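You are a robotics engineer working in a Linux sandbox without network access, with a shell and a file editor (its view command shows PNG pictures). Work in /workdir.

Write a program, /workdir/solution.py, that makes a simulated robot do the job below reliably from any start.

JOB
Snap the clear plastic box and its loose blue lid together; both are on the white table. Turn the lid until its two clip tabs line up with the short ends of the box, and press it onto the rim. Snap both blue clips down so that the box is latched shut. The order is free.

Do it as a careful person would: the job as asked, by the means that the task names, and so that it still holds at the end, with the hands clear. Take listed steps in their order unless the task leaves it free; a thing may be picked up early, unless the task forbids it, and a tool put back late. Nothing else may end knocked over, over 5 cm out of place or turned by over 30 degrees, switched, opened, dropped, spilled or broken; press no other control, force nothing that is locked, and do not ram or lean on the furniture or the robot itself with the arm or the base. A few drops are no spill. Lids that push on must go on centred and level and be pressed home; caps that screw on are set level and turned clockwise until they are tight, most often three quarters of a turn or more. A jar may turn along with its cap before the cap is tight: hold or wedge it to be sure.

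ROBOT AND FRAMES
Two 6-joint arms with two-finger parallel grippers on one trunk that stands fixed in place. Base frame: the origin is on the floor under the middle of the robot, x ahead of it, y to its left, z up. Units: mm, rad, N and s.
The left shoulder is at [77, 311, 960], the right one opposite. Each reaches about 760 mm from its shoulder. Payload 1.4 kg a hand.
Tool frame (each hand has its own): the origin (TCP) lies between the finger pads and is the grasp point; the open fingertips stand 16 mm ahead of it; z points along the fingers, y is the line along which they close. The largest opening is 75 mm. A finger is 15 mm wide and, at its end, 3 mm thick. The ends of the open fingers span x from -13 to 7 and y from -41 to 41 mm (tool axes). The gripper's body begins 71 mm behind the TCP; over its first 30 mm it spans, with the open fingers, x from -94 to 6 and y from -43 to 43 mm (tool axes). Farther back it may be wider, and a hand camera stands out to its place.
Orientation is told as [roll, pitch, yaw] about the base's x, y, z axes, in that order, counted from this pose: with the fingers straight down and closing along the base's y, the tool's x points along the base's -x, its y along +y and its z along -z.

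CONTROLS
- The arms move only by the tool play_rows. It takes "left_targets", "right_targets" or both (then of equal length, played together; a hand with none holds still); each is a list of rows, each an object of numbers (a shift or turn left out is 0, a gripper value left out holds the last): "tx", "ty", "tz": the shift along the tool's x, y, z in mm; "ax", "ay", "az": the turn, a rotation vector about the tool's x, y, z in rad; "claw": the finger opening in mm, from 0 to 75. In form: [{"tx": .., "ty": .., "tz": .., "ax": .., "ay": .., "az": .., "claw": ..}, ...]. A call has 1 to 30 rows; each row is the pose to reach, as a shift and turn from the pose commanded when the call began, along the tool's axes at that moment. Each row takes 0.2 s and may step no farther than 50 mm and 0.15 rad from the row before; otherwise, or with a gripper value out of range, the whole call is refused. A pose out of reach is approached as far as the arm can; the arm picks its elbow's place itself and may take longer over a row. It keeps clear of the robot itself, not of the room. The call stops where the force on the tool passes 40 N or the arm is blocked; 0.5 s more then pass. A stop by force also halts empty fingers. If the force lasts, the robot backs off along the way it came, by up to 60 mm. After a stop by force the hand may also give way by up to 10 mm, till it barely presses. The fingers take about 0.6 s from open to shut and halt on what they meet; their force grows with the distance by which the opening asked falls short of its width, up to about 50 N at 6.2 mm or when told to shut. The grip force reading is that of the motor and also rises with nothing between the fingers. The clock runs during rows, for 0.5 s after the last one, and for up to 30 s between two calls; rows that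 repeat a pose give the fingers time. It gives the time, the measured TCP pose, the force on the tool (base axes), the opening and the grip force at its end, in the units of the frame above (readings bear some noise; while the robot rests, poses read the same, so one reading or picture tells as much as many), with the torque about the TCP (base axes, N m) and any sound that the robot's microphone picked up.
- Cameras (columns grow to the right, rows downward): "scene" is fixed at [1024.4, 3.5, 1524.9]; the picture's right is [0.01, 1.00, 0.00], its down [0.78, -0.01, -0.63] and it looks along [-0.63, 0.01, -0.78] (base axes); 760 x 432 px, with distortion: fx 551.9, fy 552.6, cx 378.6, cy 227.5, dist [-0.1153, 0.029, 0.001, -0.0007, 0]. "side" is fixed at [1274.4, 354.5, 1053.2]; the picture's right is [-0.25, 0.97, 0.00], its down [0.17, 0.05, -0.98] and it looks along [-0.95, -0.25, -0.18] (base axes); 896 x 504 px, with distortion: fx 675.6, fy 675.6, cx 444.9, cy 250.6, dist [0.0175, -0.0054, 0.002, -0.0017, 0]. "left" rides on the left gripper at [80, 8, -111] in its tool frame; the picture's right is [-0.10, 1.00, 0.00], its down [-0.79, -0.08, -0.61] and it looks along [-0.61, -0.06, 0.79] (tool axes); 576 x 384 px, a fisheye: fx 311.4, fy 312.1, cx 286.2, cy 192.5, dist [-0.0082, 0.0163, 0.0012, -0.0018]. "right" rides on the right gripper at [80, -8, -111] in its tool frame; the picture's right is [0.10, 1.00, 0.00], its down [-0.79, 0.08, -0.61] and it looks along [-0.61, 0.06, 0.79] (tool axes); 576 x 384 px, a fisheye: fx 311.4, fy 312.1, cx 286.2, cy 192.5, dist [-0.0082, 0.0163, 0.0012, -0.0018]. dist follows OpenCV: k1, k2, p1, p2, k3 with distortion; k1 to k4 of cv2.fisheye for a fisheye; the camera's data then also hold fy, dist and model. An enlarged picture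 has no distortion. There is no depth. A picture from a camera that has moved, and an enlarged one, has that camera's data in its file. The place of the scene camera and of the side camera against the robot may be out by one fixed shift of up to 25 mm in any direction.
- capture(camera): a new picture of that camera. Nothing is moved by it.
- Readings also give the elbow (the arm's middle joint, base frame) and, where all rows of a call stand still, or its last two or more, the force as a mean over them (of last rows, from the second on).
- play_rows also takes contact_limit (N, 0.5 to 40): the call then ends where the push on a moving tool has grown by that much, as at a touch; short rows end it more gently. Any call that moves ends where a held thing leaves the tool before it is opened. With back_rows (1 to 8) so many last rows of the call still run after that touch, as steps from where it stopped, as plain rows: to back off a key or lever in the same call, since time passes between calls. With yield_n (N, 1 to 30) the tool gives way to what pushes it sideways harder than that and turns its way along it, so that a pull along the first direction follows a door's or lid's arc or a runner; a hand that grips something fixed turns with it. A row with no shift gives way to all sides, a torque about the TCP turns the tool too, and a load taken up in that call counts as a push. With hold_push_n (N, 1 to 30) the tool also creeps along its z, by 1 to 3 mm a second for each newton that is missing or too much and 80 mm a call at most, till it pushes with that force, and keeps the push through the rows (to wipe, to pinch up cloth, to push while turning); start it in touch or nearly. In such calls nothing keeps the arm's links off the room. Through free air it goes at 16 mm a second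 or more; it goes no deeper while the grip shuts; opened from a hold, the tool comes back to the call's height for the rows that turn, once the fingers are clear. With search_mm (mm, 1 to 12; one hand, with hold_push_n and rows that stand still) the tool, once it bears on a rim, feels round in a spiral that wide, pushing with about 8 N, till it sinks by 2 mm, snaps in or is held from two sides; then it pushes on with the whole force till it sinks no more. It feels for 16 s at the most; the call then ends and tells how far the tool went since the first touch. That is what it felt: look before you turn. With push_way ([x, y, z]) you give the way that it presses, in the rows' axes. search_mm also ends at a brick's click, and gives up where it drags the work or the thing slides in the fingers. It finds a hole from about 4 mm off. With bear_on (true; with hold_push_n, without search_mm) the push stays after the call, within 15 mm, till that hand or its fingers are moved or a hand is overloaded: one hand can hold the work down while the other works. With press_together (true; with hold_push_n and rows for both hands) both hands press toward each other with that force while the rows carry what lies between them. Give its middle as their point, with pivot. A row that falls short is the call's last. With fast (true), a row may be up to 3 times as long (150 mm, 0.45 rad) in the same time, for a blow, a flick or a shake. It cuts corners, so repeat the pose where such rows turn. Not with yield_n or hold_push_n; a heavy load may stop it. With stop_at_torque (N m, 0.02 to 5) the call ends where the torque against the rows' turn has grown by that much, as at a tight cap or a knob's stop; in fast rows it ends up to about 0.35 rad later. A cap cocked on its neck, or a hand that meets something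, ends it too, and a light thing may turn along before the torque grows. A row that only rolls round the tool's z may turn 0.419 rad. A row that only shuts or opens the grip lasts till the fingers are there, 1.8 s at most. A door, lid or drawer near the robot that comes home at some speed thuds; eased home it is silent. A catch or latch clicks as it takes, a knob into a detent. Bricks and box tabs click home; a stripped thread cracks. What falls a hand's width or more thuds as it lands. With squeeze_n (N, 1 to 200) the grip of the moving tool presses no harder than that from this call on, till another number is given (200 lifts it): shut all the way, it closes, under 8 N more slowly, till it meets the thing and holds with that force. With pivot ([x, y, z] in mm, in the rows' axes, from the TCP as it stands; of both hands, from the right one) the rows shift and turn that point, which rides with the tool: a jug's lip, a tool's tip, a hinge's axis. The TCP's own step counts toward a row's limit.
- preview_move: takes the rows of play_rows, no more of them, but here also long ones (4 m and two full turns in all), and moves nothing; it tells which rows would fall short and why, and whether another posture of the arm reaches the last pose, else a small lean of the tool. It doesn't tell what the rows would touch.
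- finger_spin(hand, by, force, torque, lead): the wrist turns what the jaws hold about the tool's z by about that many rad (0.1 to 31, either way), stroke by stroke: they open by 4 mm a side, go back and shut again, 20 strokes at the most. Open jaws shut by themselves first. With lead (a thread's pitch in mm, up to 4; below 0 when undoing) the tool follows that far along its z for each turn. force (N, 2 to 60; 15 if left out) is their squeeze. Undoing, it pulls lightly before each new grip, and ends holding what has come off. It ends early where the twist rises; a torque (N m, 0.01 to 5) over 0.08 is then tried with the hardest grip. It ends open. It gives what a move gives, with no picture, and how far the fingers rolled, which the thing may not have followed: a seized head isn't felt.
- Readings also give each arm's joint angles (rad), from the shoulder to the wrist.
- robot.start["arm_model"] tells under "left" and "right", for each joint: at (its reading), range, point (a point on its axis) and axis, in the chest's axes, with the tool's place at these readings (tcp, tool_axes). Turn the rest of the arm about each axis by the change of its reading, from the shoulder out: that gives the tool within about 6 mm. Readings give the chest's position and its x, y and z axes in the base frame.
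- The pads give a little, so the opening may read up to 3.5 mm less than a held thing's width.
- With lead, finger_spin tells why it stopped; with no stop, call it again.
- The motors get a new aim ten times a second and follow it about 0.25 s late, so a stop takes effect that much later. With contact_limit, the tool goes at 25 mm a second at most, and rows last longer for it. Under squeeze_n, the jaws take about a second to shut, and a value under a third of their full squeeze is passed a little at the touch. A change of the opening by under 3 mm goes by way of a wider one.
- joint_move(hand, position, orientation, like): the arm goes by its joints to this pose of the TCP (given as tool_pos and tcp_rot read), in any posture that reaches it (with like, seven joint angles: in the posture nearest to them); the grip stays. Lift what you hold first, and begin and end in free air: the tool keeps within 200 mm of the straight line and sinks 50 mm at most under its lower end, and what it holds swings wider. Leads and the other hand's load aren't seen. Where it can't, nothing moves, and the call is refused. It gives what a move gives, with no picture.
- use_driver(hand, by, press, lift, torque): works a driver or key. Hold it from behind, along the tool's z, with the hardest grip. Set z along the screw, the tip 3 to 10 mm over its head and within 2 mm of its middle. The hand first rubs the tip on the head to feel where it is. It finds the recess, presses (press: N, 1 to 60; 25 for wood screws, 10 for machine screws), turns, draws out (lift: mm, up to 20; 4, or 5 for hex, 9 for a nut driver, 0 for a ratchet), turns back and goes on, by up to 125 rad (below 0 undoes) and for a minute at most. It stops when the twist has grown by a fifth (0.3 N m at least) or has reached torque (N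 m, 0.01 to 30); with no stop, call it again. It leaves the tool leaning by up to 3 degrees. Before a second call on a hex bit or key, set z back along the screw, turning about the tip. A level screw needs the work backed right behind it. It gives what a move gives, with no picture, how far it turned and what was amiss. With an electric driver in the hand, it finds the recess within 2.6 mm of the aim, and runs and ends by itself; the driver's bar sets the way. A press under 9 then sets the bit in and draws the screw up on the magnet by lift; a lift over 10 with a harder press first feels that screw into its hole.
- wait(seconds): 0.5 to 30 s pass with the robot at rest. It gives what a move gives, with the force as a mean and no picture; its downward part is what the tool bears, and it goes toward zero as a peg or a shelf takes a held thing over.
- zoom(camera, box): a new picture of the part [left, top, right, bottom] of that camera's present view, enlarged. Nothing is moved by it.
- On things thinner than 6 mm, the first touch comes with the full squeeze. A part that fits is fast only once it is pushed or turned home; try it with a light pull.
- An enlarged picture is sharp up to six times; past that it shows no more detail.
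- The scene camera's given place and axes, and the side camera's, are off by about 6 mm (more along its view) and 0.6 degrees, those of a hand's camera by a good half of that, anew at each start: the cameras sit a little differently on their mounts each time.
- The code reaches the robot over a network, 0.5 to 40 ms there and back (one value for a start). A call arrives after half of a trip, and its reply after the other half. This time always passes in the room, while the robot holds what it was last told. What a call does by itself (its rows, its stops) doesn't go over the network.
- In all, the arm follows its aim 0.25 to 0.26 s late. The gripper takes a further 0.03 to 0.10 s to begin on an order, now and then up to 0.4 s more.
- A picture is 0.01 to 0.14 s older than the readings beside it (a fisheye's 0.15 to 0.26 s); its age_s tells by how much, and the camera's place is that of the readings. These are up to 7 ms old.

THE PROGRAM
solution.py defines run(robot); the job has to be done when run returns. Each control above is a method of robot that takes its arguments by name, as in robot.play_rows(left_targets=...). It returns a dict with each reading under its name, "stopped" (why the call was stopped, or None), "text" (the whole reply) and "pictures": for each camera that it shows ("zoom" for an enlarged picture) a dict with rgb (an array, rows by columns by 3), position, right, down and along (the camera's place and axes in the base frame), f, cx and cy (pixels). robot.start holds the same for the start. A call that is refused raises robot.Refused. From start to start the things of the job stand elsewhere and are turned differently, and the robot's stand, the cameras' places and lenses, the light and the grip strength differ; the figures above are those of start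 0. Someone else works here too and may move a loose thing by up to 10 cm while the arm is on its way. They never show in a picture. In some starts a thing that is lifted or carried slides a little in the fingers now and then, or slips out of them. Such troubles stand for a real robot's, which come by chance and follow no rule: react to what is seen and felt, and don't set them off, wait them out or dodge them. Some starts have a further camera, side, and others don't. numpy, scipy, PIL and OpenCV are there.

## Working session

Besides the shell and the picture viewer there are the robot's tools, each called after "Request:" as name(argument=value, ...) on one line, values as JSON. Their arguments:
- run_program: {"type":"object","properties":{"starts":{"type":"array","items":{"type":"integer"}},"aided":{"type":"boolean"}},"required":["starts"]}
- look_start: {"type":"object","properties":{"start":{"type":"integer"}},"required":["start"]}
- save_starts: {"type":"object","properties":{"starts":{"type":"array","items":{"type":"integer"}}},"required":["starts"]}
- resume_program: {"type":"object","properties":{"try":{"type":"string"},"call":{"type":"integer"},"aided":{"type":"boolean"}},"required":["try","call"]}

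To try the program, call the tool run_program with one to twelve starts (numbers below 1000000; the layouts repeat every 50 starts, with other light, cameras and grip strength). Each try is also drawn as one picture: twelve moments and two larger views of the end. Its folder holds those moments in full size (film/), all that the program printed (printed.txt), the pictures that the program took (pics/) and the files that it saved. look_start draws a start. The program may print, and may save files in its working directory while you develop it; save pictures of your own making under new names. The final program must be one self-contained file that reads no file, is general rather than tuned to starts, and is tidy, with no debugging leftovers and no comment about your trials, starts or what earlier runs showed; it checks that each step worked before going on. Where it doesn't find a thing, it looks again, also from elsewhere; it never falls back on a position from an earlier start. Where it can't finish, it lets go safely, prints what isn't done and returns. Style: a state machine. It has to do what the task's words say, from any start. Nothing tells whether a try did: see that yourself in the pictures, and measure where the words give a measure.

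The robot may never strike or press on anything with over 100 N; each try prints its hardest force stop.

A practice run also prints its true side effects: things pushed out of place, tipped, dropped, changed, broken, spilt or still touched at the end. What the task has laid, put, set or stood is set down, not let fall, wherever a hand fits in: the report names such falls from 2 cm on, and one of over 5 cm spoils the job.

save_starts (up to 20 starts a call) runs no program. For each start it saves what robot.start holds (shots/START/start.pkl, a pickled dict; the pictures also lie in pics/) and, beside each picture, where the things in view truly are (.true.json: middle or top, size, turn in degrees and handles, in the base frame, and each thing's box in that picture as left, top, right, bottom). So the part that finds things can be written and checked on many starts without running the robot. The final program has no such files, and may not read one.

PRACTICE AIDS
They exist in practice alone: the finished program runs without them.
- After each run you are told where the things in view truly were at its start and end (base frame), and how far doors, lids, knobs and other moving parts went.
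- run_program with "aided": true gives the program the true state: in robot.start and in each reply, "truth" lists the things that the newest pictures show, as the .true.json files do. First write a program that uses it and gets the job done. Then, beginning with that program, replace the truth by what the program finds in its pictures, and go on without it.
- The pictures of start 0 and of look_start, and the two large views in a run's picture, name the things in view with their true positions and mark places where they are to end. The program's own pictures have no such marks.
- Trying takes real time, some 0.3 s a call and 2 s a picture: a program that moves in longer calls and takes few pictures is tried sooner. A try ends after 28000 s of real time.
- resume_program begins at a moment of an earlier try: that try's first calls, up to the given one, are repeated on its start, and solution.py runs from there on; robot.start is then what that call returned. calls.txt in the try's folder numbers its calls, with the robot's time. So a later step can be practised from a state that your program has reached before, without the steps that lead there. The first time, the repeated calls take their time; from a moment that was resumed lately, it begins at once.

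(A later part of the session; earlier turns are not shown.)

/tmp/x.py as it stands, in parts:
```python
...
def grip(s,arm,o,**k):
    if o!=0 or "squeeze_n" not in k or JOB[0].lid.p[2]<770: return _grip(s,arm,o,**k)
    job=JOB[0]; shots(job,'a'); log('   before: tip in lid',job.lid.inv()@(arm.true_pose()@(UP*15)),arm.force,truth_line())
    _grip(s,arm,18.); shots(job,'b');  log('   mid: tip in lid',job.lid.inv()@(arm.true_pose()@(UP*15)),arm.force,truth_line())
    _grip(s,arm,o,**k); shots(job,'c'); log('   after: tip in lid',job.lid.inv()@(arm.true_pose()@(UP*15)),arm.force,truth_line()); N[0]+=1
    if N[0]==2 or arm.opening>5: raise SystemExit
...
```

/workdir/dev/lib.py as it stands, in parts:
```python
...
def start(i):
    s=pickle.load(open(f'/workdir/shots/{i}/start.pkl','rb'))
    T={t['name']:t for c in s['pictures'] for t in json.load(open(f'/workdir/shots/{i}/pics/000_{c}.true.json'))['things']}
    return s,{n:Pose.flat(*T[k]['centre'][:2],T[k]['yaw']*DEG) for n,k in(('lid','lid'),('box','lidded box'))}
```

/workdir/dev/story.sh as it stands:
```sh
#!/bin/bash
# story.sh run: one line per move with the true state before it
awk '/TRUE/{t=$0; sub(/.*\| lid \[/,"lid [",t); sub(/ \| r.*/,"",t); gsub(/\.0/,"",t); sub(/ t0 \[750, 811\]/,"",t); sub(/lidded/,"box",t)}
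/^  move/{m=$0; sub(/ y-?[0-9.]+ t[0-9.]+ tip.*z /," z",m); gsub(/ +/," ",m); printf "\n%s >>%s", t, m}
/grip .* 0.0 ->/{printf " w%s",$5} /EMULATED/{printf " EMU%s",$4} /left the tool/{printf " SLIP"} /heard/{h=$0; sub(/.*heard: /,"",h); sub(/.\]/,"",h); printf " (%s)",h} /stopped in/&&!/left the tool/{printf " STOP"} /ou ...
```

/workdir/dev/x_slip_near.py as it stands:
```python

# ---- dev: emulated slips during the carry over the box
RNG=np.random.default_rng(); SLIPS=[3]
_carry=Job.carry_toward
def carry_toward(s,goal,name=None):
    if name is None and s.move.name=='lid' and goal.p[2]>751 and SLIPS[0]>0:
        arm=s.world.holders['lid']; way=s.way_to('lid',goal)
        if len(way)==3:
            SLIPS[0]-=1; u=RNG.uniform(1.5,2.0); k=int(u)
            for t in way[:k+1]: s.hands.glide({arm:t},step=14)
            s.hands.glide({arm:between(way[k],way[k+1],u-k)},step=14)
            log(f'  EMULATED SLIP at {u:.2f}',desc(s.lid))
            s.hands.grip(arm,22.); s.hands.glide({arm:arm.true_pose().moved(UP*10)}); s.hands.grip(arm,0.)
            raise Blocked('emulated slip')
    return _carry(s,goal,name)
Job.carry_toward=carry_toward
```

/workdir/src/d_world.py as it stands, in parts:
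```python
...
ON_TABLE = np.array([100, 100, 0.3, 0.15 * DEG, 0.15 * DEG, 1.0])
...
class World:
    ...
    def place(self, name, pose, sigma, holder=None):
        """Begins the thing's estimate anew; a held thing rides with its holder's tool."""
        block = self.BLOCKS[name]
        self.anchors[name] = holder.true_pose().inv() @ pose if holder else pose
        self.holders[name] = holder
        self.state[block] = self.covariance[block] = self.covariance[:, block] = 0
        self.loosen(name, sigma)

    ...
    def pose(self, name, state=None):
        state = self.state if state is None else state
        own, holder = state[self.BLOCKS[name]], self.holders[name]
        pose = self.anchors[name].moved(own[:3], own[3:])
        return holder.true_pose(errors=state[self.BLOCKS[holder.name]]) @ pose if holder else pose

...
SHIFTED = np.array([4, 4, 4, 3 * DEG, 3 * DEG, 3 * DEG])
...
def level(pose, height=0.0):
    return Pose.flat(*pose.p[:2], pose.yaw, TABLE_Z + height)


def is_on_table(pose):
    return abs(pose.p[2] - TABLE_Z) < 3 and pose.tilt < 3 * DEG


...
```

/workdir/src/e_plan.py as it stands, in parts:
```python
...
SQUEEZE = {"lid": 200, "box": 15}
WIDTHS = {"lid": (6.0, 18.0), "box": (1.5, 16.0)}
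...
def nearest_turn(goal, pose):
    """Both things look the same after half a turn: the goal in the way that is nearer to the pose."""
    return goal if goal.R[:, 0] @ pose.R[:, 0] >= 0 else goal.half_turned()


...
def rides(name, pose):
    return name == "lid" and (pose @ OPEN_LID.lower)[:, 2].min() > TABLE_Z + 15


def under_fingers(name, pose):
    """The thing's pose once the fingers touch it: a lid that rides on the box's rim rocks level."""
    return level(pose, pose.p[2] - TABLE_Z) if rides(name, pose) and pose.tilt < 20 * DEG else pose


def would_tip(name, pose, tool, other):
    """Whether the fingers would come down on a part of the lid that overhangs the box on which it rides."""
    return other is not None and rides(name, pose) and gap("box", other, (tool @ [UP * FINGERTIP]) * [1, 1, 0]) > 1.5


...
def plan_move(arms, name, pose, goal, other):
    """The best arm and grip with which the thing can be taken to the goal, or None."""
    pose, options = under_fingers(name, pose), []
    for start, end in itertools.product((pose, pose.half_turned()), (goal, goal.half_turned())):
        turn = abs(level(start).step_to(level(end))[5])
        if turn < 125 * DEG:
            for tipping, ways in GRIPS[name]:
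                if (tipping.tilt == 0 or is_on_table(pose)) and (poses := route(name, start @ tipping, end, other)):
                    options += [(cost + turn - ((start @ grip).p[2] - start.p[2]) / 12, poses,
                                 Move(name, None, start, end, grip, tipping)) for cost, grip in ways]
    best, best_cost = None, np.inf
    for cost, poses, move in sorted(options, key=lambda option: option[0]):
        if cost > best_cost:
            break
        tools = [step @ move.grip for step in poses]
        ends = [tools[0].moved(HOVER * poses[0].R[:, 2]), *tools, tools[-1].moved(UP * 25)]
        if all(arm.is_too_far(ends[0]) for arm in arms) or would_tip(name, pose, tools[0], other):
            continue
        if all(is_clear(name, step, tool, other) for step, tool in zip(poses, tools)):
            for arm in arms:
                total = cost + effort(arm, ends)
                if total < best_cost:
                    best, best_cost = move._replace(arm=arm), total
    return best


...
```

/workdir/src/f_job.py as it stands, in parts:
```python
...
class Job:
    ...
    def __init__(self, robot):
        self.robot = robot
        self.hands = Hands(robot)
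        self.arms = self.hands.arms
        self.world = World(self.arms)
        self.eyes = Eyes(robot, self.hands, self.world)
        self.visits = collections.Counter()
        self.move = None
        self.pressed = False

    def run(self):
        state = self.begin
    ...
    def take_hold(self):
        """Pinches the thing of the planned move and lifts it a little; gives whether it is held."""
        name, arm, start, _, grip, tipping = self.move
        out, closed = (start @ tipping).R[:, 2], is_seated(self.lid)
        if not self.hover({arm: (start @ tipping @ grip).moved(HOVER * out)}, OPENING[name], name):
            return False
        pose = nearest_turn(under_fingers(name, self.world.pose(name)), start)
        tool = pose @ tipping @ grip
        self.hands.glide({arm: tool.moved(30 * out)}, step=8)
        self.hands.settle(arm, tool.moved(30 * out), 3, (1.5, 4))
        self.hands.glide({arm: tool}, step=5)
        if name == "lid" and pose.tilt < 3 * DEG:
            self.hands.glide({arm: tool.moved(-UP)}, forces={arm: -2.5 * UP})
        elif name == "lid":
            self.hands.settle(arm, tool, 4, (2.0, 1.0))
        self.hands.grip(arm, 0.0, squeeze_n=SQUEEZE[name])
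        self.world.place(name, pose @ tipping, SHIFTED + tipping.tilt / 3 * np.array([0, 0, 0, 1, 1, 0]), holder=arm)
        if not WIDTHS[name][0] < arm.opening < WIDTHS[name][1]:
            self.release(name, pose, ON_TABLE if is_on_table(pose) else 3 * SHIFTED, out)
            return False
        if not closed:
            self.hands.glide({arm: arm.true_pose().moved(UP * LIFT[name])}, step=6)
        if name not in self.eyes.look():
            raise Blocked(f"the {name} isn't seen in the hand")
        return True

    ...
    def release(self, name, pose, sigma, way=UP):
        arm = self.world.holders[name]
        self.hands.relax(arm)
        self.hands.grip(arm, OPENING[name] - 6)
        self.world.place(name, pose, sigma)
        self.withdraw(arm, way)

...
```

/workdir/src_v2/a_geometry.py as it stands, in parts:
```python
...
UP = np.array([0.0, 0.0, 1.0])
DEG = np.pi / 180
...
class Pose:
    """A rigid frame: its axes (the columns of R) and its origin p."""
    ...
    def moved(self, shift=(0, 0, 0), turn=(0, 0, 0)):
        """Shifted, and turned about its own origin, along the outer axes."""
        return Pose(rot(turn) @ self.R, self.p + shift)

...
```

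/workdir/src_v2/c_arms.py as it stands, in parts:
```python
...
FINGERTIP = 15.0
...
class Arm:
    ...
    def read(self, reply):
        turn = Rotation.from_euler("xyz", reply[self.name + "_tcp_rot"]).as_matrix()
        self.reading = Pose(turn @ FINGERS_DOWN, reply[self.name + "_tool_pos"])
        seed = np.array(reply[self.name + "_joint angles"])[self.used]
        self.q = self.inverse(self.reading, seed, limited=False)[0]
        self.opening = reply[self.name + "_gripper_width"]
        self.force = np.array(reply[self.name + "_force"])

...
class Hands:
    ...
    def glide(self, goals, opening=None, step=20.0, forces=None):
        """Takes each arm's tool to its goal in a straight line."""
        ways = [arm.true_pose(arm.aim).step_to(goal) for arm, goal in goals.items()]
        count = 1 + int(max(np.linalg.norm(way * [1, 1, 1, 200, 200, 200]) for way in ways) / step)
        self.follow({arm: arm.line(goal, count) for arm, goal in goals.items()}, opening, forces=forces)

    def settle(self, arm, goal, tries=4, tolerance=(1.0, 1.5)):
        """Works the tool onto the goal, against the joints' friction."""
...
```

View /workdir/runs/033_start20/film/11_468s.png

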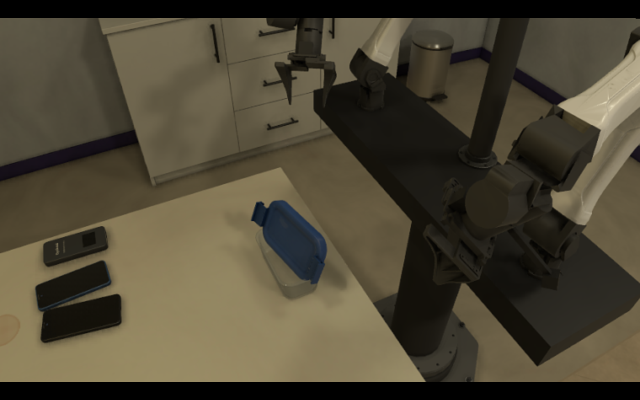

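```bash
cd /workdir && python3 - <<'EOF'
p='src/e_plan.py'; s=open(p).read()
old=s[s.index('def under_fingers'):s.index('def would_tip')]
new='''def when_pinched(name, pose, grip=Pose()):
    """The pose that the pinch gives the thing. A lid that rides on the box rocks at a touch, so it is taken level."""
    if not rides(name, pose) or pose.tilt > 20 * DEG:
        return pose
    tips = grip @ (UP * FINGERTIP)
    return level(pose).moved(pose @ tips - level(pose) @ tips)


'''
s=s.replace(old,new)
s=s.replace("under_fingers(name, pose), []","when_pinched(name, pose), []")
open(p,'w').write(s)
p='src/f_job.py'; s=open(p).read()
old=s[s.index("        pose = nearest_turn(under_fingers"):s.index("        if not closed:")]
new='''        pose = when_pinched(name, nearest_turn(self.world.pose(name), start), grip)
        tool = pose @ tipping @ grip
        self.hands.glide({arm: tool.moved(30 * out)}, step=8)
        self.hands.settle(arm, tool.moved(30 * out), 3, (1.5, 4))
        self.hands.glide({arm: tool}, step=5)
        if name == "lid" and (closed or is_on_table(pose)):
            self.hands.glide({arm: tool.moved(-UP)}, forces={arm: -2.5 * UP})
        elif name == "lid":
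            self.hands.settle(arm, tool.moved(-min(2 * self.misses, 6) * out), 4, (2.0, 1.0))
        self.hands.grip(arm, 0.0, squeeze_n=SQUEEZE[name])
        self.world.place(name, pose @ tipping, SHIFTED + tipping.tilt / 3 * np.array([0, 0, 0, 1, 1, 0]), holder=arm)
        self.misses = 0 if WIDTHS[name][0] < arm.opening < WIDTHS[name][1] else self.misses + 1
        if self.misses:
            self.release(name, pose, ON_TABLE if is_on_table(pose) else 3 * SHIFTED, out)
            return False
'''
s=s.replace(old,new)
s=s.replace("        self.pressed = False\n\n    def run","        self.misses = 0\n        self.pressed = False\n\n    def run")
open(p,'w').write(s)
EOF
sed -i 's/u=RNG.uniform(1.5,2.0)/u=RNG.choice([RNG.uniform(1.2,1.6),RNG.uniform(1.85,2.0)])/' dev/x_slip_near.py; dev/mk.sh dev dev/x_slip_near.py; python3 -c "
import sys; sys.path.insert(0,'dev'); exec(open('dev/lib.py').read())
print([ (i,start(i)[1]['lid'].p[:2].round().tolist()) for i in range(35)])"
```

```text
[(0, [570.0, -50.0]), (1, [520.0, -100.0]), (2, [570.0, -50.0]), (3, [520.0, -50.0]), (4, [520.0, -50.0]), (5, [470.0, -50.0]), (6, [520.0, -100.0]), (7, [520.0, 0.0]), (8, [520.0, -100.0]), (9, [570.0, 0.0]), (10, [520.0, -50.0]), (11, [470.0, -50.0]), (12, [570.0, -50.0]), (13, [520.0, -50.0]), (14, [470.0, 0.0]), (15, [570.0, -50.0]), (16, [520.0, -100.0]), (17, [520.0, 0.0]), (18, [470.0, -100.0]), (19, [520.0, -100.0]), (20, [520.0, -100.0]), (21, [520.0, -50.0]), (22, [520.0, -100.0]), (23, [520.0, -50.0]), (24, [470.0, 0.0]), (25, [520.0, -50.0]), (26, [520.0, -50.0]), (27, [570.0, 0.0]), (28, [570.0, 0.0]), (29, [520.0, -50.0]), (30, [470.0, -50.0]), (31, [520.0, -50.0]), (32, [470.0, -50.0]), (33, [570.0, -50.0]), (34, [570.0, -50.0])]
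```

Request:
run_program(starts=[20,27,28,22,33], aided=true)

```text
start 20: the program ran to its end; ended at 575 s after 344 calls; force stops 0; side effects: none; picture: runs/034_start20/film.png
truly, at the start (base frame, mm): lidded box middle [500.0, 146.0, 780.0], turned -27.0 degrees; right lid clip middle [520.0, -194.0, 775.0], turned to 98.6 degrees (shut 0.0, open 100.0); left lid clip middle [520.0, -7.0, 775.0], turned to 98.6 degrees (shut 0.0, open 100.0); lid middle [520.0, -100.0, 758.0], turned -90.0 degrees
truly, at the end (base frame, mm): lidded box middle [450.0, 153.0, 780.0], turned -90.0 degrees; right lid clip middle [450.0, 67.0, 804.0], turned to -0.0 degrees (shut 0.0, open 100.0); left lid clip middle [451.0, 238.0, 804.0], turned to -0.0 degrees (shut 0.0, open 100.0); lid middle [450.0, 152.0, 809.0], turned -90.0 degrees
truly, parts that move: right lid clip turns from 0 (shut) to 100 (open) degrees: 98.6 at the start, -0 to 98.6 on the way, -0 at the end; left lid clip turns from 0 (shut) to 100 (open) degrees: 98.6 at the start, -0 to 98.6 on the way, -0 at the end
pick_lid was cut short: emulated slip
pick_lid was cut short: stopped in row 20 (right hand): the held thing left the tool; the commanded pose is now the measured one
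pick_lid was cut short: emulated slip
Done: the lid is on the box and both clips are shut.
surv10 shif3 pick4 reco3 set_1 pres1 snap1

start 27: the program ran to its end; ended at 737 s after 407 calls; force stops 0; side effects: none; picture: runs/034_start27/film.png
truly, at the start (base frame, mm): lidded box middle [634.0, 214.0, 780.0], turned -21.0 degrees; right lid clip middle [570.0, -94.0, 775.0], turned to 98.6 degrees (shut 0.0, open 100.0); left lid clip middle [570.0, 94.0, 775.0], turned to 98.6 degrees (shut 0.0, open 100.0); lid middle [570.0, 0.0, 758.0], turned -90.0 degrees
truly, at the end (base frame, mm): lidded box middle [468.0, 27.0, 780.0], turned -90.0 degrees; right lid clip middle [469.0, 112.0, 804.0], turned to -0.0 degrees (shut 0.0, open 100.0); left lid clip middle [468.0, -58.0, 804.0], turned to -0.0 degrees (shut 0.0, open 100.0); lid middle [468.0, 27.0, 809.0], turned 90.0 degrees
truly, parts that move: right lid clip turns from 0 (shut) to 100 (open) degrees: 98.6 at the start, -0 to 98.6 on the way, -0 at the end; left lid clip turns from 0 (shut) to 100 (open) degrees: 98.6 at the start, -0 to 98.6 on the way, -0 at the end
shift was cut short: the lid slipped out of the fingers
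recover was cut short: stopped in row 1 (right hand): the held thing left the tool; the commanded pose is now the measured one
pick_lid was cut short: emulated slip
pick_lid was cut short: emulated slip
pick_lid was cut short: stopped in row 2 (right hand): the held thing left the tool; the commanded pose is now the measured one
Done: the lid is on the box and both clips are shut.
surv12 shif5 reco5 pick4 set_1 pres1 snap1

start 28: the program ran to its end; ended at 965 s after 511 calls; force stops 0; side effects: charger box was pushed out of place; picture: runs/034_start28/film.png
truly, at the start (base frame, mm): lidded box middle [502.0, 325.0, 780.0], turned 135.0 degrees; right lid clip middle [570.0, -94.0, 775.0], turned to 98.6 degrees (shut 0.0, open 100.0); left lid clip middle [570.0, 94.0, 775.0], turned to 98.6 degrees (shut 0.0, open 100.0); lid middle [570.0, 0.0, 758.0], turned -90.0 degrees
truly, at the end (base frame, mm): lidded box middle [456.0, 27.0, 780.0], turned 88.0 degrees; right lid clip middle [459.0, 112.0, 804.0], turned to -0.0 degrees (shut 0.0, open 100.0); left lid clip middle [453.0, -58.0, 804.0], turned to -0.0 degrees (shut 0.0, open 100.0); lid middle [456.0, 27.0, 809.0], turned 88.0 degrees
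truly, parts that move: right lid clip turns from 0 (shut) to 100 (open) degrees: 98.6 at the start, -0 to 98.6 on the way, -0 at the end; left lid clip turns from 0 (shut) to 100 (open) degrees: 98.6 at the start, -0 to 98.6 on the way, -0 at the end
pick_lid was cut short: emulated slip
pick_lid was cut short: emulated slip
pick_lid was cut short: emulated slip
Done: the lid is on the box and both clips are shut.
surv15 shif8 pick4 reco3 set_1 pres1 snap1

start 22: the program ran to its end; ended at 778 s after 438 calls; force stops 0; side effects: none; picture: runs/034_start22/film.png
truly, at the start (base frame, mm): lidded box middle [470.0, 127.0, 780.0], turned 141.0 degrees; right lid clip middle [520.0, -194.0, 775.0], turned to 98.6 degrees (shut 0.0, open 100.0); left lid clip middle [520.0, -7.0, 775.0], turned to 98.6 degrees (shut 0.0, open 100.0); lid middle [520.0, -100.0, 758.0], turned -90.0 degrees
truly, at the end (base frame, mm): lidded box middle [460.0, 30.0, 780.0], turned 91.0 degrees; right lid clip middle [461.0, -55.0, 804.0], turned to -0.0 degrees (shut 0.0, open 100.0); left lid clip middle [459.0, 115.0, 804.0], turned to -0.0 degrees (shut 0.0, open 100.0); lid middle [460.0, 30.0, 809.0], turned -89.0 degrees
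truly, parts that move: right lid clip turns from 0 (shut) to 100 (open) degrees: 98.6 at the start, -0 to 98.6 on the way, -0 at the end; left lid clip turns from 0 (shut) to 100 (open) degrees: 98.6 at the start, -0 to 98.6 on the way, -0 at the end
pick_lid was cut short: emulated slip
pick_lid was cut short: emulated slip
pick_lid was cut short: emulated slip
Done: the lid is on the box and both clips are shut.
surv13 shif6 pick4 reco3 set_1 pres1 snap1

start 33: the program ran to its end; ended at 750 s after 409 calls; force stops 0; side effects: none; picture: runs/034_start33/film.png
truly, at the start (base frame, mm): lidded box middle [501.0, 230.0, 780.0], turned -66.0 degrees; right lid clip middle [570.0, -144.0, 775.0], turned to 98.6 degrees (shut 0.0, open 100.0); left lid clip middle [570.0, 44.0, 775.0], turned to 98.6 degrees (shut 0.0, open 100.0); lid middle [570.0, -50.0, 758.0], turned -90.0 degrees
truly, at the end (base frame, mm): lidded box middle [471.0, 24.0, 780.0], turned -90.0 degrees; right lid clip middle [471.0, 109.0, 804.0], turned to -0.0 degrees (shut 0.0, open 100.0); left lid clip middle [471.0, -61.0, 804.0], turned to -0.0 degrees (shut 0.0, open 100.0); lid middle [471.0, 24.0, 809.0], turned 90.0 degrees
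truly, parts that move: right lid clip turns from 0 (shut) to 100 (open) degrees: 98.6 at the start, -0 to 98.6 on the way, -0 at the end; left lid clip turns from 0 (shut) to 100 (open) degrees: 98.6 at the start, -0 to 98.6 on the way, -0 at the end
pick_lid was cut short: emulated slip
shift was cut short: stopped in row 6 (right hand): the held thing left the tool; the commanded pose is now the measured one
pick_lid was cut short: emulated slip
pick_lid was cut short: emulated slip
Done: the lid is on the box and both clips are shut.
surv12 shif5 pick4 reco4 set_1 pres1 snap1
```

```bash
cd /workdir; for s in 28 20 27 22 33; do echo -n "=== $s"; dev/story.sh 034_start$s | tail -n +2 | sed 's/move //; s/ z\[.*\]  / /' | cut -c1-150; done; ls runs/034_start28
```

```text
=== 28lid [570, 0] y-90 t0 [750, 767] | box [502, 325] y135 >> lid right -> [ 575. -105. 750.] w10.7
lid [568, -108] y-90 t0 [750, 767] | box [502, 325] y135 >> box left -> [455. 25. 750.] w6.7
lid [568, -108] y-90 t0 [750, 767] | box [446, 23] y90 >> lid right -> [450. 26.3 800.5] w10.9 EMU1.87 w0.0
lid [435, 9] y-89 t10 [795, 840] | box [446, 23] y90 >> lid right -> [ 485. -135. 750.] w10.7
lid [477, -135] y-179 t0 [750, 767] | box [446, 23] y90 >> lid right -> [ 575. -105. 750.] w10.8
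lid [569, -109] y90 t0 [750, 767] | box [446, 23] y90 >> lid right -> [449.5 25.7 800.5] w10.8 EMU1.89 w0.0
lid [433, 10] y91 t9 [795, 837] | box [446, 23] y90 >> lid right -> [ 485. -135. 750.] w11.1
lid [474, -137] y0 t0 [750, 767] | box [444, 25] y87 >> lid right -> [ 575. -105. 750.] w10.2
lid [569, -106] y-90 t0 [750, 767] | box [444, 25] y87 >> lid right -> [447.1 27.3 800.5] w10.6 EMU1.94 w0.0
lid [424, 16] y-90 t12 [795, 838] | box [444, 25] y87 >> lid right -> [ 485. -135. 750.] w11.3
lid [476, -136] y-180 t0 [750, 767] | box [444, 25] y87 >> lid right -> [ 575. -105. 750.] w10.7
lid [574, -106] y90 t0 [750, 767] | box [444, 25] y87 >> lid right -> [447. 27.1 800.5] w10.4 set_ (snap) pres snap (click, click)
=== 20lid [520, -100] y-90 t0 [750, 767] | box [500, 146] y-27 >> lid right -> [ 575. -105. 750.] w10.6
lid [568, -101] y-89 t0 [750, 767] | box [500, 146] y-27 >> box left -> [455. 25. 750.] w6.6
lid [568, -101] y-89 t0 [750, 767] | box [445, 31] y-89 >> lid right -> [450.4 28.6 800.5] w10.8 EMU1.45 w0.0
lid [510, -40] y-115 t40 [750, 825] | box [445, 31] y-89 >> box left -> [450.7 147.3 750. ] w6.8
lid [494, 40] y-161 t40 [750, 825] | box [441, 150] y-89 >> lid right -> [447.6 145.8 800.5] w10.7 SLIP
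lid [475, 48] y-143 t40 [750, 825] | box [441, 150] y-89 >> lid right -> [447.5 145.2 800.5] w10.9 EMU1.39 w0.0
lid [441, 120] y-106 t0 [811, 827] | box [439, 155] y-90 >> lid left -> [445.9 150.5 800.5] w10.8 set_ (snap) pres snap (click, click)
=== 27lid [570, 0] y-90 t0 [750, 767] | box [634, 214] y-21 >> lid right -> [ 575. -105. 750.] w10.7 SLIP
lid [572, -48] y-88 t0 [750, 767] | box [634, 214] y-21 >> box left -> [455. 25. 750.] w6.8
lid [572, -48] y-88 t0 [750, 767] | box [458, 26] y-90 >> lid right -> [454.5 27.2 800.5] w10.8 EMU1.90 w0.0
lid [446, 18] y-90 t11 [796, 839] | box [458, 26] y-90 >> lid right -> [ 485. -135. 750.] w11.1
lid [482, -140] y-180 t0 [750, 767] | box [458, 26] y-90 >> lid right -> [453.8 26.9 800.5] w10.7 EMU1.94 w0.0
lid [446, 12] y-92 t10 [794, 841] | box [458, 26] y-90 >> lid right -> [ 485. -135. 750.] w11.0
lid [482, -136] y180 t0 [750, 767] | box [457, 26] y-91 >> lid right -> [ 575. -105. 750.] w10.7
lid [575, -107] y90 t0 [750, 767] | box [457, 26] y-91 >> lid right -> [453.7 26.6 800.5] w10.7 SLIP
lid [542, -108] y84 t0 [750, 767] | box [457, 26] y-91 >> lid right -> [453.6 26.6 800.5] w11.1 set_ (snap) pres snap (click, click)
=== 22lid [520, -100] y-90 t0 [750, 767] | box [470, 127] y141 >> lid right -> [ 575. -105. 750.] w10.8
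lid [570, -102] y-90 t0 [750, 767] | box [470, 127] y141 >> box left -> [455. 25. 750.] w6.7
lid [570, -102] y-90 t0 [750, 767] | box [450, 31] y91 >> lid right -> [453.1 28.8 800.5] w10.8 EMU1.34 w0.0
lid [517, -38] y-112 t40 [750, 825] | box [450, 31] y91 >> box left -> [453.2 148. 750. ] w6.5
lid [499, 44] y-157 t40 [750, 825] | box [445, 150] y91 >> lid right -> [448.5 148.4 800.5] w10.8 EMU1.22 w0.0
lid [461, 106] y-116 t10 [793, 834] | box [445, 150] y91 >> lid left -> [448.2 148.2 800.5] w11.3 EMU1.90 w0.1
lid [431, 150] y-91 t11 [798, 833] | box [444, 150] y91 >> lid left -> [ 485. -135. 750.] w10.8
lid [480, -130] y-1 t0 [750, 767] | box [447, 150] y91 >> lid right -> [ 575. -105. 750.] w10.8
lid [570, -103] y-89 t0 [750, 767] | box [447, 150] y91 >> box left -> [455. 25. 750.] w6.9
lid [570, -103] y-89 t0 [750, 767] | box [450, 29] y91 >> lid right -> [453.1 26. 800.5] w10.5 set_ (snap) pres snap (click, click)
=== 33lid [570, -50] y-90 t0 [750, 767] | box [501, 230] y-66 >> box left -> [455. 25. 750.] w6.9
lid [570, -50] y-90 t0 [750, 767] | box [458, 24] y-90 >> lid right -> [454.4 25.4 800.5] w10.4 EMU1.91 w0.0
lid [445, 19] y-90 t12 [796, 839] | box [458, 24] y-90 >> lid right -> [ 485. -135. 750.] w10.9
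lid [484, -134] y180 t0 [750, 767] | box [458, 24] y-90 >> lid right -> [ 575. -105. 750.] w10.4 SLIP
lid [481, -143] y-176 t0 [750, 767] | box [458, 24] y-90 >> lid right -> [455.2 24.5 800.5] w10.7 EMU1.52 w0.0
lid [457, -20] y-111 t1 [809, 829] | box [459, 24] y-90 >> lid right -> [455.3 24.5 800.5] w10.8 EMU1.88 w0.0
lid [441, 18] y-89 t12 [795, 839] | box [458, 24] y-90 >> lid right -> [ 485. -135. 750.] w10.9
lid [482, -134] y-180 t0 [750, 767] | box [458, 24] y-90 >> lid right -> [ 575. -105. 750.] w10.8
lid [577, -107] y90 t0 [750, 767] | box [458, 24] y-90 >> lid right -> [455.5 24.3 800.5] w11.0 set_ (snap) pres snap (click) (click)
calls.txt
film
film.png
log.txt
pics
printed.txt
rec.pkl
solution.py
```

```bash
cd /workdir && wc -l src/*.py && ls dev && cat dev/mk.sh
```

```text
   67 src/a_geometry.py
  374 src/b_vision.py
  227 src/c_arms.py
  248 src/d_world.py
  262 src/e_plan.py
  283 src/f_job.py
 1461 total
brief.sh
calib.py
calib2.py
exp.py
geo.py
hooks.py
last.sh
lib.py
log.py
mc.py
mk.sh
mont.py
mot.py
story.sh
t_slant.py
x_resume.py
x_slip.py
x_slip_near.py
#!/bin/bash
# mk.sh dev [extra.py] -> solution.py with logging hooks ; mk.sh final -> clean solution.py
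cd /workdir
if [ "$1" = final ]; then cat src/[a-f]_*.py > solution.py; else cat src/[a-f]_*.py dev/hooks.py $2 > solution.py; fi
```

```bash
cd /workdir && cat src/e_plan.py
```

```text
# ---------------------------------------------------------------- planning

WORK_PLACE = Pose.flat(455, 25, 90 * DEG)
LID_PLACES = [Pose.flat(x, y, yaw * DEG) for x, y, yaw in (
    (575, -105, 90), (485, -135, 0), (590, 150, 90), (490, 190, 0), (580, 20, 90))]
BOX_PLACES = [Pose.flat(x, y, 90 * DEG) for x, y in ((455, 170), (455, -90))]
SAFE_AREA = np.array([[430, -125], [650, 330]])
OTHER = {"lid": "box", "box": "lid"}
HOVER = 45.0
LIFT = {"lid": 12.0, "box": 7.0}
OPENING = {"lid": 32.0, "box": 36.0}
SQUEEZE = {"lid": 200, "box": 15}
WIDTHS = {"lid": (6.0, 18.0), "box": (1.5, 16.0)}
BLOCKS = {"lid": (((85, 49, 17), 29), ((103, 22, 35), 0)), "box": (((81.5, 45.5, RIM_HEIGHT), 26),)}
HAND = np.array([(x, side * y, z) for side in (1, -1) for xs, y, z in (
    ((-10, 6), 21, 15), ((-22, 0, 20), 32, -15), ((-35, 0, 35), 44, -45), ((-94, -40, 30), 43, -71), ((100,), 20, -95))
    for x in xs])
SKIRT_EDGE = np.array([0.0, -46.4, 0.0])
HOOK_TILT = 20.0

Move = collections.namedtuple("Move", "name arm start goal grip tipping")


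def beyond(excess):
    """The signed distance from a corner, given how far each point lies past each of the corner's faces."""
    return np.linalg.norm(np.maximum(excess, 0), axis=1) + np.minimum(excess.max(1), 0)


def gap(name, pose, points):
    """The least distance of the points from the thing, below zero for a point within or under it."""
    local, distances = pose.inv() @ points, []
    for (half_x, half_y, height), radius in BLOCKS[name]:
        beside = beyond(np.abs(local[:, :2]) - [half_x - radius, half_y - radius]) - radius
        distances.append(beyond(np.c_[beside, local[:, 2] - height]).min())
    return min(distances)


def footprint(name):
    points = np.vstack([ring(x, y, radius, 0) for (x, y, _), radius in BLOCKS[name]])
    return np.vstack([points + share * (np.roll(points, 1, axis=0) - points) for share in (0, 0.25, 0.5, 0.75)]
                     + [np.zeros(3)])


FOOTPRINTS = {name: footprint(name) for name in BLOCKS}


def gap_between(name, pose, other):
    """The distance of the thing from the other one, seen from above; below zero where they overlap."""
    return gap(OTHER[name], level(other), (pose @ FOOTPRINTS[name]) * [1, 1, 0])


def between(start, goal, share):
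    step = share * start.step_to(goal)
    return start.moved(step[:3], step[3:])


def nearest_turn(goal, pose):
    """Both things look the same after half a turn: the goal in the way that is nearer to the pose."""
    return goal if goal.R[:, 0] @ pose.R[:, 0] >= 0 else goal.half_turned()


def is_near(pose, place, limits):
    """Whether the pose is within that many mm along x and y, and degrees, of the place."""
    step = place.step_to(nearest_turn(level(pose), place))
    return (np.abs(step[[0, 1, 5]]) < np.multiply(limits, [1, 1, DEG])).all()


def is_safe(point, start):
    """Whether the point is well on the table, or no farther out than the start."""
    low, high = np.minimum(SAFE_AREA[0], start[:2]), np.maximum(SAFE_AREA[1], start[:2])
    return ((point[:2] >= low) & (point[:2] <= high)).all()


def hooking(box, offset, depth, tilt):
    """The lid tilted over the box, its lower long edge that far outside the rim and that deep past it."""
    R = rot([tilt * DEG, 0, 0])
    return level(box) @ Pose(R, [0, -45.25 - offset, RIM_HEIGHT - depth] - R @ SKIRT_EDGE)


def route(name, start, goal, other):
    """The thing's poses from the start to the goal: just off the table and round the other thing, or else over it.

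    With no other thing, the lid is on the box and both slide along the table. Gives no poses if there is no way."""
    if other is None:
        return [start, start, between(start, goal, 0.5), goal, goal]
    first, last = start.moved(UP * LIFT[name]), goal.moved(UP * LIFT[name])
    across = np.cross(UP, unit(goal.p - start.p + 1e-6))
    turn = level(start).step_to(level(goal))[3:]
    least = np.clip(gap_between(name, start, other) - 1, 0.1 if name == "lid" else -np.inf, 6)
    for aside, early in itertools.product((0, 40, -40, 80, -80, 120, -120), (0, -0.5, 0.5)):
        via = between(first, last, 0.5).moved(aside * across, early * turn)
        if is_safe(via.p, start.p) and all(gap_between(name, between(via, end, share), other) >= least
                                           for end in (first, last) for share in np.linspace(0, 1, 6)):
            return [start, first, via, last, goal]
    if name == "box":
        return []
    high = [level(pose, RIM_HEIGHT + 18) for pose in (start, between(start, goal, 0.5), goal)]
    if goal.p[2] > TABLE_Z + 1:
        high[-1] = hooking(goal, 10, -12, HOOK_TILT)
    return [start, first, *high, goal]


def grips(name):
    """Ways to pinch the lid's rim or the box's wall on the -y side or the -x end, in the thing's frame.

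    A hand that slants across the wall reaches farther, and its pinch tips the thing. Gives each
    tipping with a list of costs and tool poses."""
    leans = (0, -10, 10, -18, 18, -26, -34)
    if name == "lid":
        walls, depth, pivot_z, taper = ((180, 43.3, (0, -20, 20, -38, 38)),), 12.5, 12.5, 0.0
    else:
        walls, depth, pivot_z, taper = ((180, 41, (0, -20, 20, -38, 38)), (90, 77, (0,))), 42.0, 55.0, 7 * DEG
        leans += (-44,)
    for (turn, reach, alongs), slant in itertools.product(walls, (0, 14, 28)):
        wall, pivot, R = Pose.flat(0, 0, turn * DEG, 0), np.array([0, reach, pivot_z]), rot([-slant * DEG, 0, 0])
        yield wall @ Pose(R, pivot - R @ pivot) @ wall.inv(), [
            (abs(lean) / 10 + abs(along) / 12 + reach / 36 + slant / 3,
             wall @ tool_pose([along, reach, depth], flip, lean * DEG, taper * np.cos(flip)))
            for flip, lean, along in itertools.product((0, np.pi), leans, alongs)]


GRIPS = {name: list(grips(name)) for name in BLOCKS}


def is_clear(name, pose, tool, other):
    """Whether the hand that holds the thing keeps off the table and off the other thing."""
    points = tool @ HAND
    least = -6 if name == "lid" and other is not None and gap_between(name, pose, other) < 0 else 8
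    return points[:, 2].min() > TABLE_Z - 3 and (other is None or gap(OTHER[name], other, points) > least)


def rides(name, pose):
    return name == "lid" and (pose @ OPEN_LID.lower)[:, 2].min() > TABLE_Z + 15


def when_pinched(name, pose, grip=Pose()):
    """The pose that the pinch gives the thing. A lid that rides on the box rocks at a touch, so it is taken level."""
    if not rides(name, pose) or pose.tilt > 20 * DEG:
        return pose
    tips = grip @ (UP * FINGERTIP)
    return level(pose).moved(pose @ tips - level(pose) @ tips)


def would_tip(name, pose, tool, other):
    """Whether the fingers would come down on a part of the lid that overhangs the box on which it rides."""
    return other is not None and rides(name, pose) and gap("box", other, (tool @ [UP * FINGERTIP]) * [1, 1, 0]) > 1.5


def effort(arm, tools):
    """How awkward it is for the arm to go through the tool poses; infinite if it can't."""
    if any(arm.is_too_far(tool) for tool in tools):
        return np.inf
    path = [arm.ahead]
    for tool in tools:
        q, miss = arm.solve(tool, path[-1])
        if miss > 0.5:
            return np.inf
        path.append(q)
    return 15 * max(0.0, 0.2 - min(arm.slack(q) for q in path[1:])) + 0.4 * np.abs(path[1] - arm.q).max()


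def plan_move(arms, name, pose, goal, other):
    """The best arm and grip with which the thing can be taken to the goal, or None."""
    pose, options = when_pinched(name, pose), []
    for start, end in itertools.product((pose, pose.half_turned()), (goal, goal.half_turned())):
        turn = abs(level(start).step_to(level(end))[5])
        if turn < 125 * DEG:
            for tipping, ways in GRIPS[name]:
                if (tipping.tilt == 0 or is_on_table(pose)) and (poses := route(name, start @ tipping, end, other)):
                    options += [(cost + turn - ((start @ grip).p[2] - start.p[2]) / 12, poses,
                                 Move(name, None, start, end, grip, tipping)) for cost, grip in ways]
    best, best_cost = None, np.inf
    for cost, poses, move in sorted(options, key=lambda option: option[0]):
        if cost > best_cost:
            break
        tools = [step @ move.grip for step in poses]
        ends = [tools[0].moved(HOVER * poses[0].R[:, 2]), *tools, tools[-1].moved(UP * 25)]
        if all(arm.is_too_far(ends[0]) for arm in arms) or would_tip(name, pose, tools[0], other):
            continue
        if all(is_clear(name, step, tool, other) for step, tool in zip(poses, tools)):
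            for arm in arms:
                total = cost + effort(arm, ends)
                if total < best_cost:
                    best, best_cost = move._replace(arm=arm), total
    return best


def plan_shift(arms, name, pose, places, other):
    """A move to the first free place to which the thing can be taken, or None."""
    for place in places:
        if not is_near(pose, place, (20, 20, 12)) and (other is None or gap_between(name, place, other) > 12):
            move = plan_move(arms, name, pose, place, other)
            if move:
                return move
    return None


def stages(pose, goal):
    """The goal, and places on the way to it for when one grip doesn't reach that far."""
    goal = nearest_turn(goal, pose)
    return [goal] + [Pose(between(pose, goal, turned).R, between(pose, goal, moved).p)
                     for moved, turned in ((1, 0.5), (0.6, 0.6), (0.6, 0), (0.35, 0))]


def plan_next(arms, lid, box):
    """The next move toward having the lid on the box at the work place, or None."""
    def onto(place):
        return plan_move(arms, "lid", lid, level(place, SEAT_HEIGHT), place)

    def move_box(places):
        return plan_shift(arms, "box", box, places, lid)

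    def move_lid():
        return plan_shift(arms, "lid", lid, LID_PLACES + stages(level(lid), LID_PLACES[0])[1:], box)

    if not is_on_table(lid):
        return onto(box) or move_lid() or move_box(free_places("box", box, lid))
    if is_near(box, WORK_PLACE, (32, 45, 15)):
        return onto(box) or move_lid() or move_box(BOX_PLACES)
    if gap_between("lid", lid, WORK_PLACE) > 15 and onto(WORK_PLACE):
        return move_box(stages(box, WORK_PLACE)) or move_lid()
    return move_lid() or move_box(BOX_PLACES + stages(box, WORK_PLACE))


def free_places(name, pose, other):
    """Places on the table near the pose where the thing can be put down, the nearest first."""
    for distance, angle in itertools.product((0, 40, 80, 120, 160), np.arange(0, 360, 30) * DEG):
        place = level(pose).moved(distance * np.array([np.cos(angle), np.sin(angle), 0]))
        if is_safe(place.p, pose.p) and gap_between(name, place, other) > 20:
            yield place


def watching(arm, target, ahead=270.0):
    """The joint readings at which the hand is out of the way and its camera faces the target."""
    tip = np.array([ahead, np.sign(arm.points[0][1]) * 260, 930])
    heading = np.arctan2(*(target - tip)[1::-1])
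    return arm.solve(tool_pose(tip, heading, -38 * DEG), arm.ahead)[0]


def plan_press(arms, lid):
    """The arm and the tool pose with which to press on the lid's middle, or None."""
    middle, options = lid @ (UP * 12.5), []
    for arm, lean in itertools.product(arms, (0, 10, 20, 30)):
        way = middle - arm.points[0]
        tool = tool_pose(middle, np.arctan2(way[1], way[0]), -lean * DEG)
        cost = effort(arm, [tool.moved(UP * HOVER), tool]) + lean / 10 + np.linalg.norm(way) / 100
        options += [(cost, arm, tool)] if cost < np.inf else []
    return min(options, key=lambda option: option[0])[1:] if options else None


def at_clips(arms, lid, out, up):
    """For each arm, the tool pose with its fingertips that far out from the lid's middle and above its foot."""
    lid = nearest_turn(level(lid, SEAT_HEIGHT), WORK_PLACE)
    return {arm: tool_pose(lid @ [end * out, 0, up], lid.yaw - 90 * DEG, -10 * DEG, end * 30 * DEG)
            for arm, end in zip(arms, (1, -1))}


def reaches_clips(arms, lid):
    corners = [at_clips(arms, lid, out, up) for out, up in ((97, 58), (85, 3), (110, 35))]
    return all(effort(arm, [tools[arm] for tools in corners]) < np.inf for arm in arms)
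```

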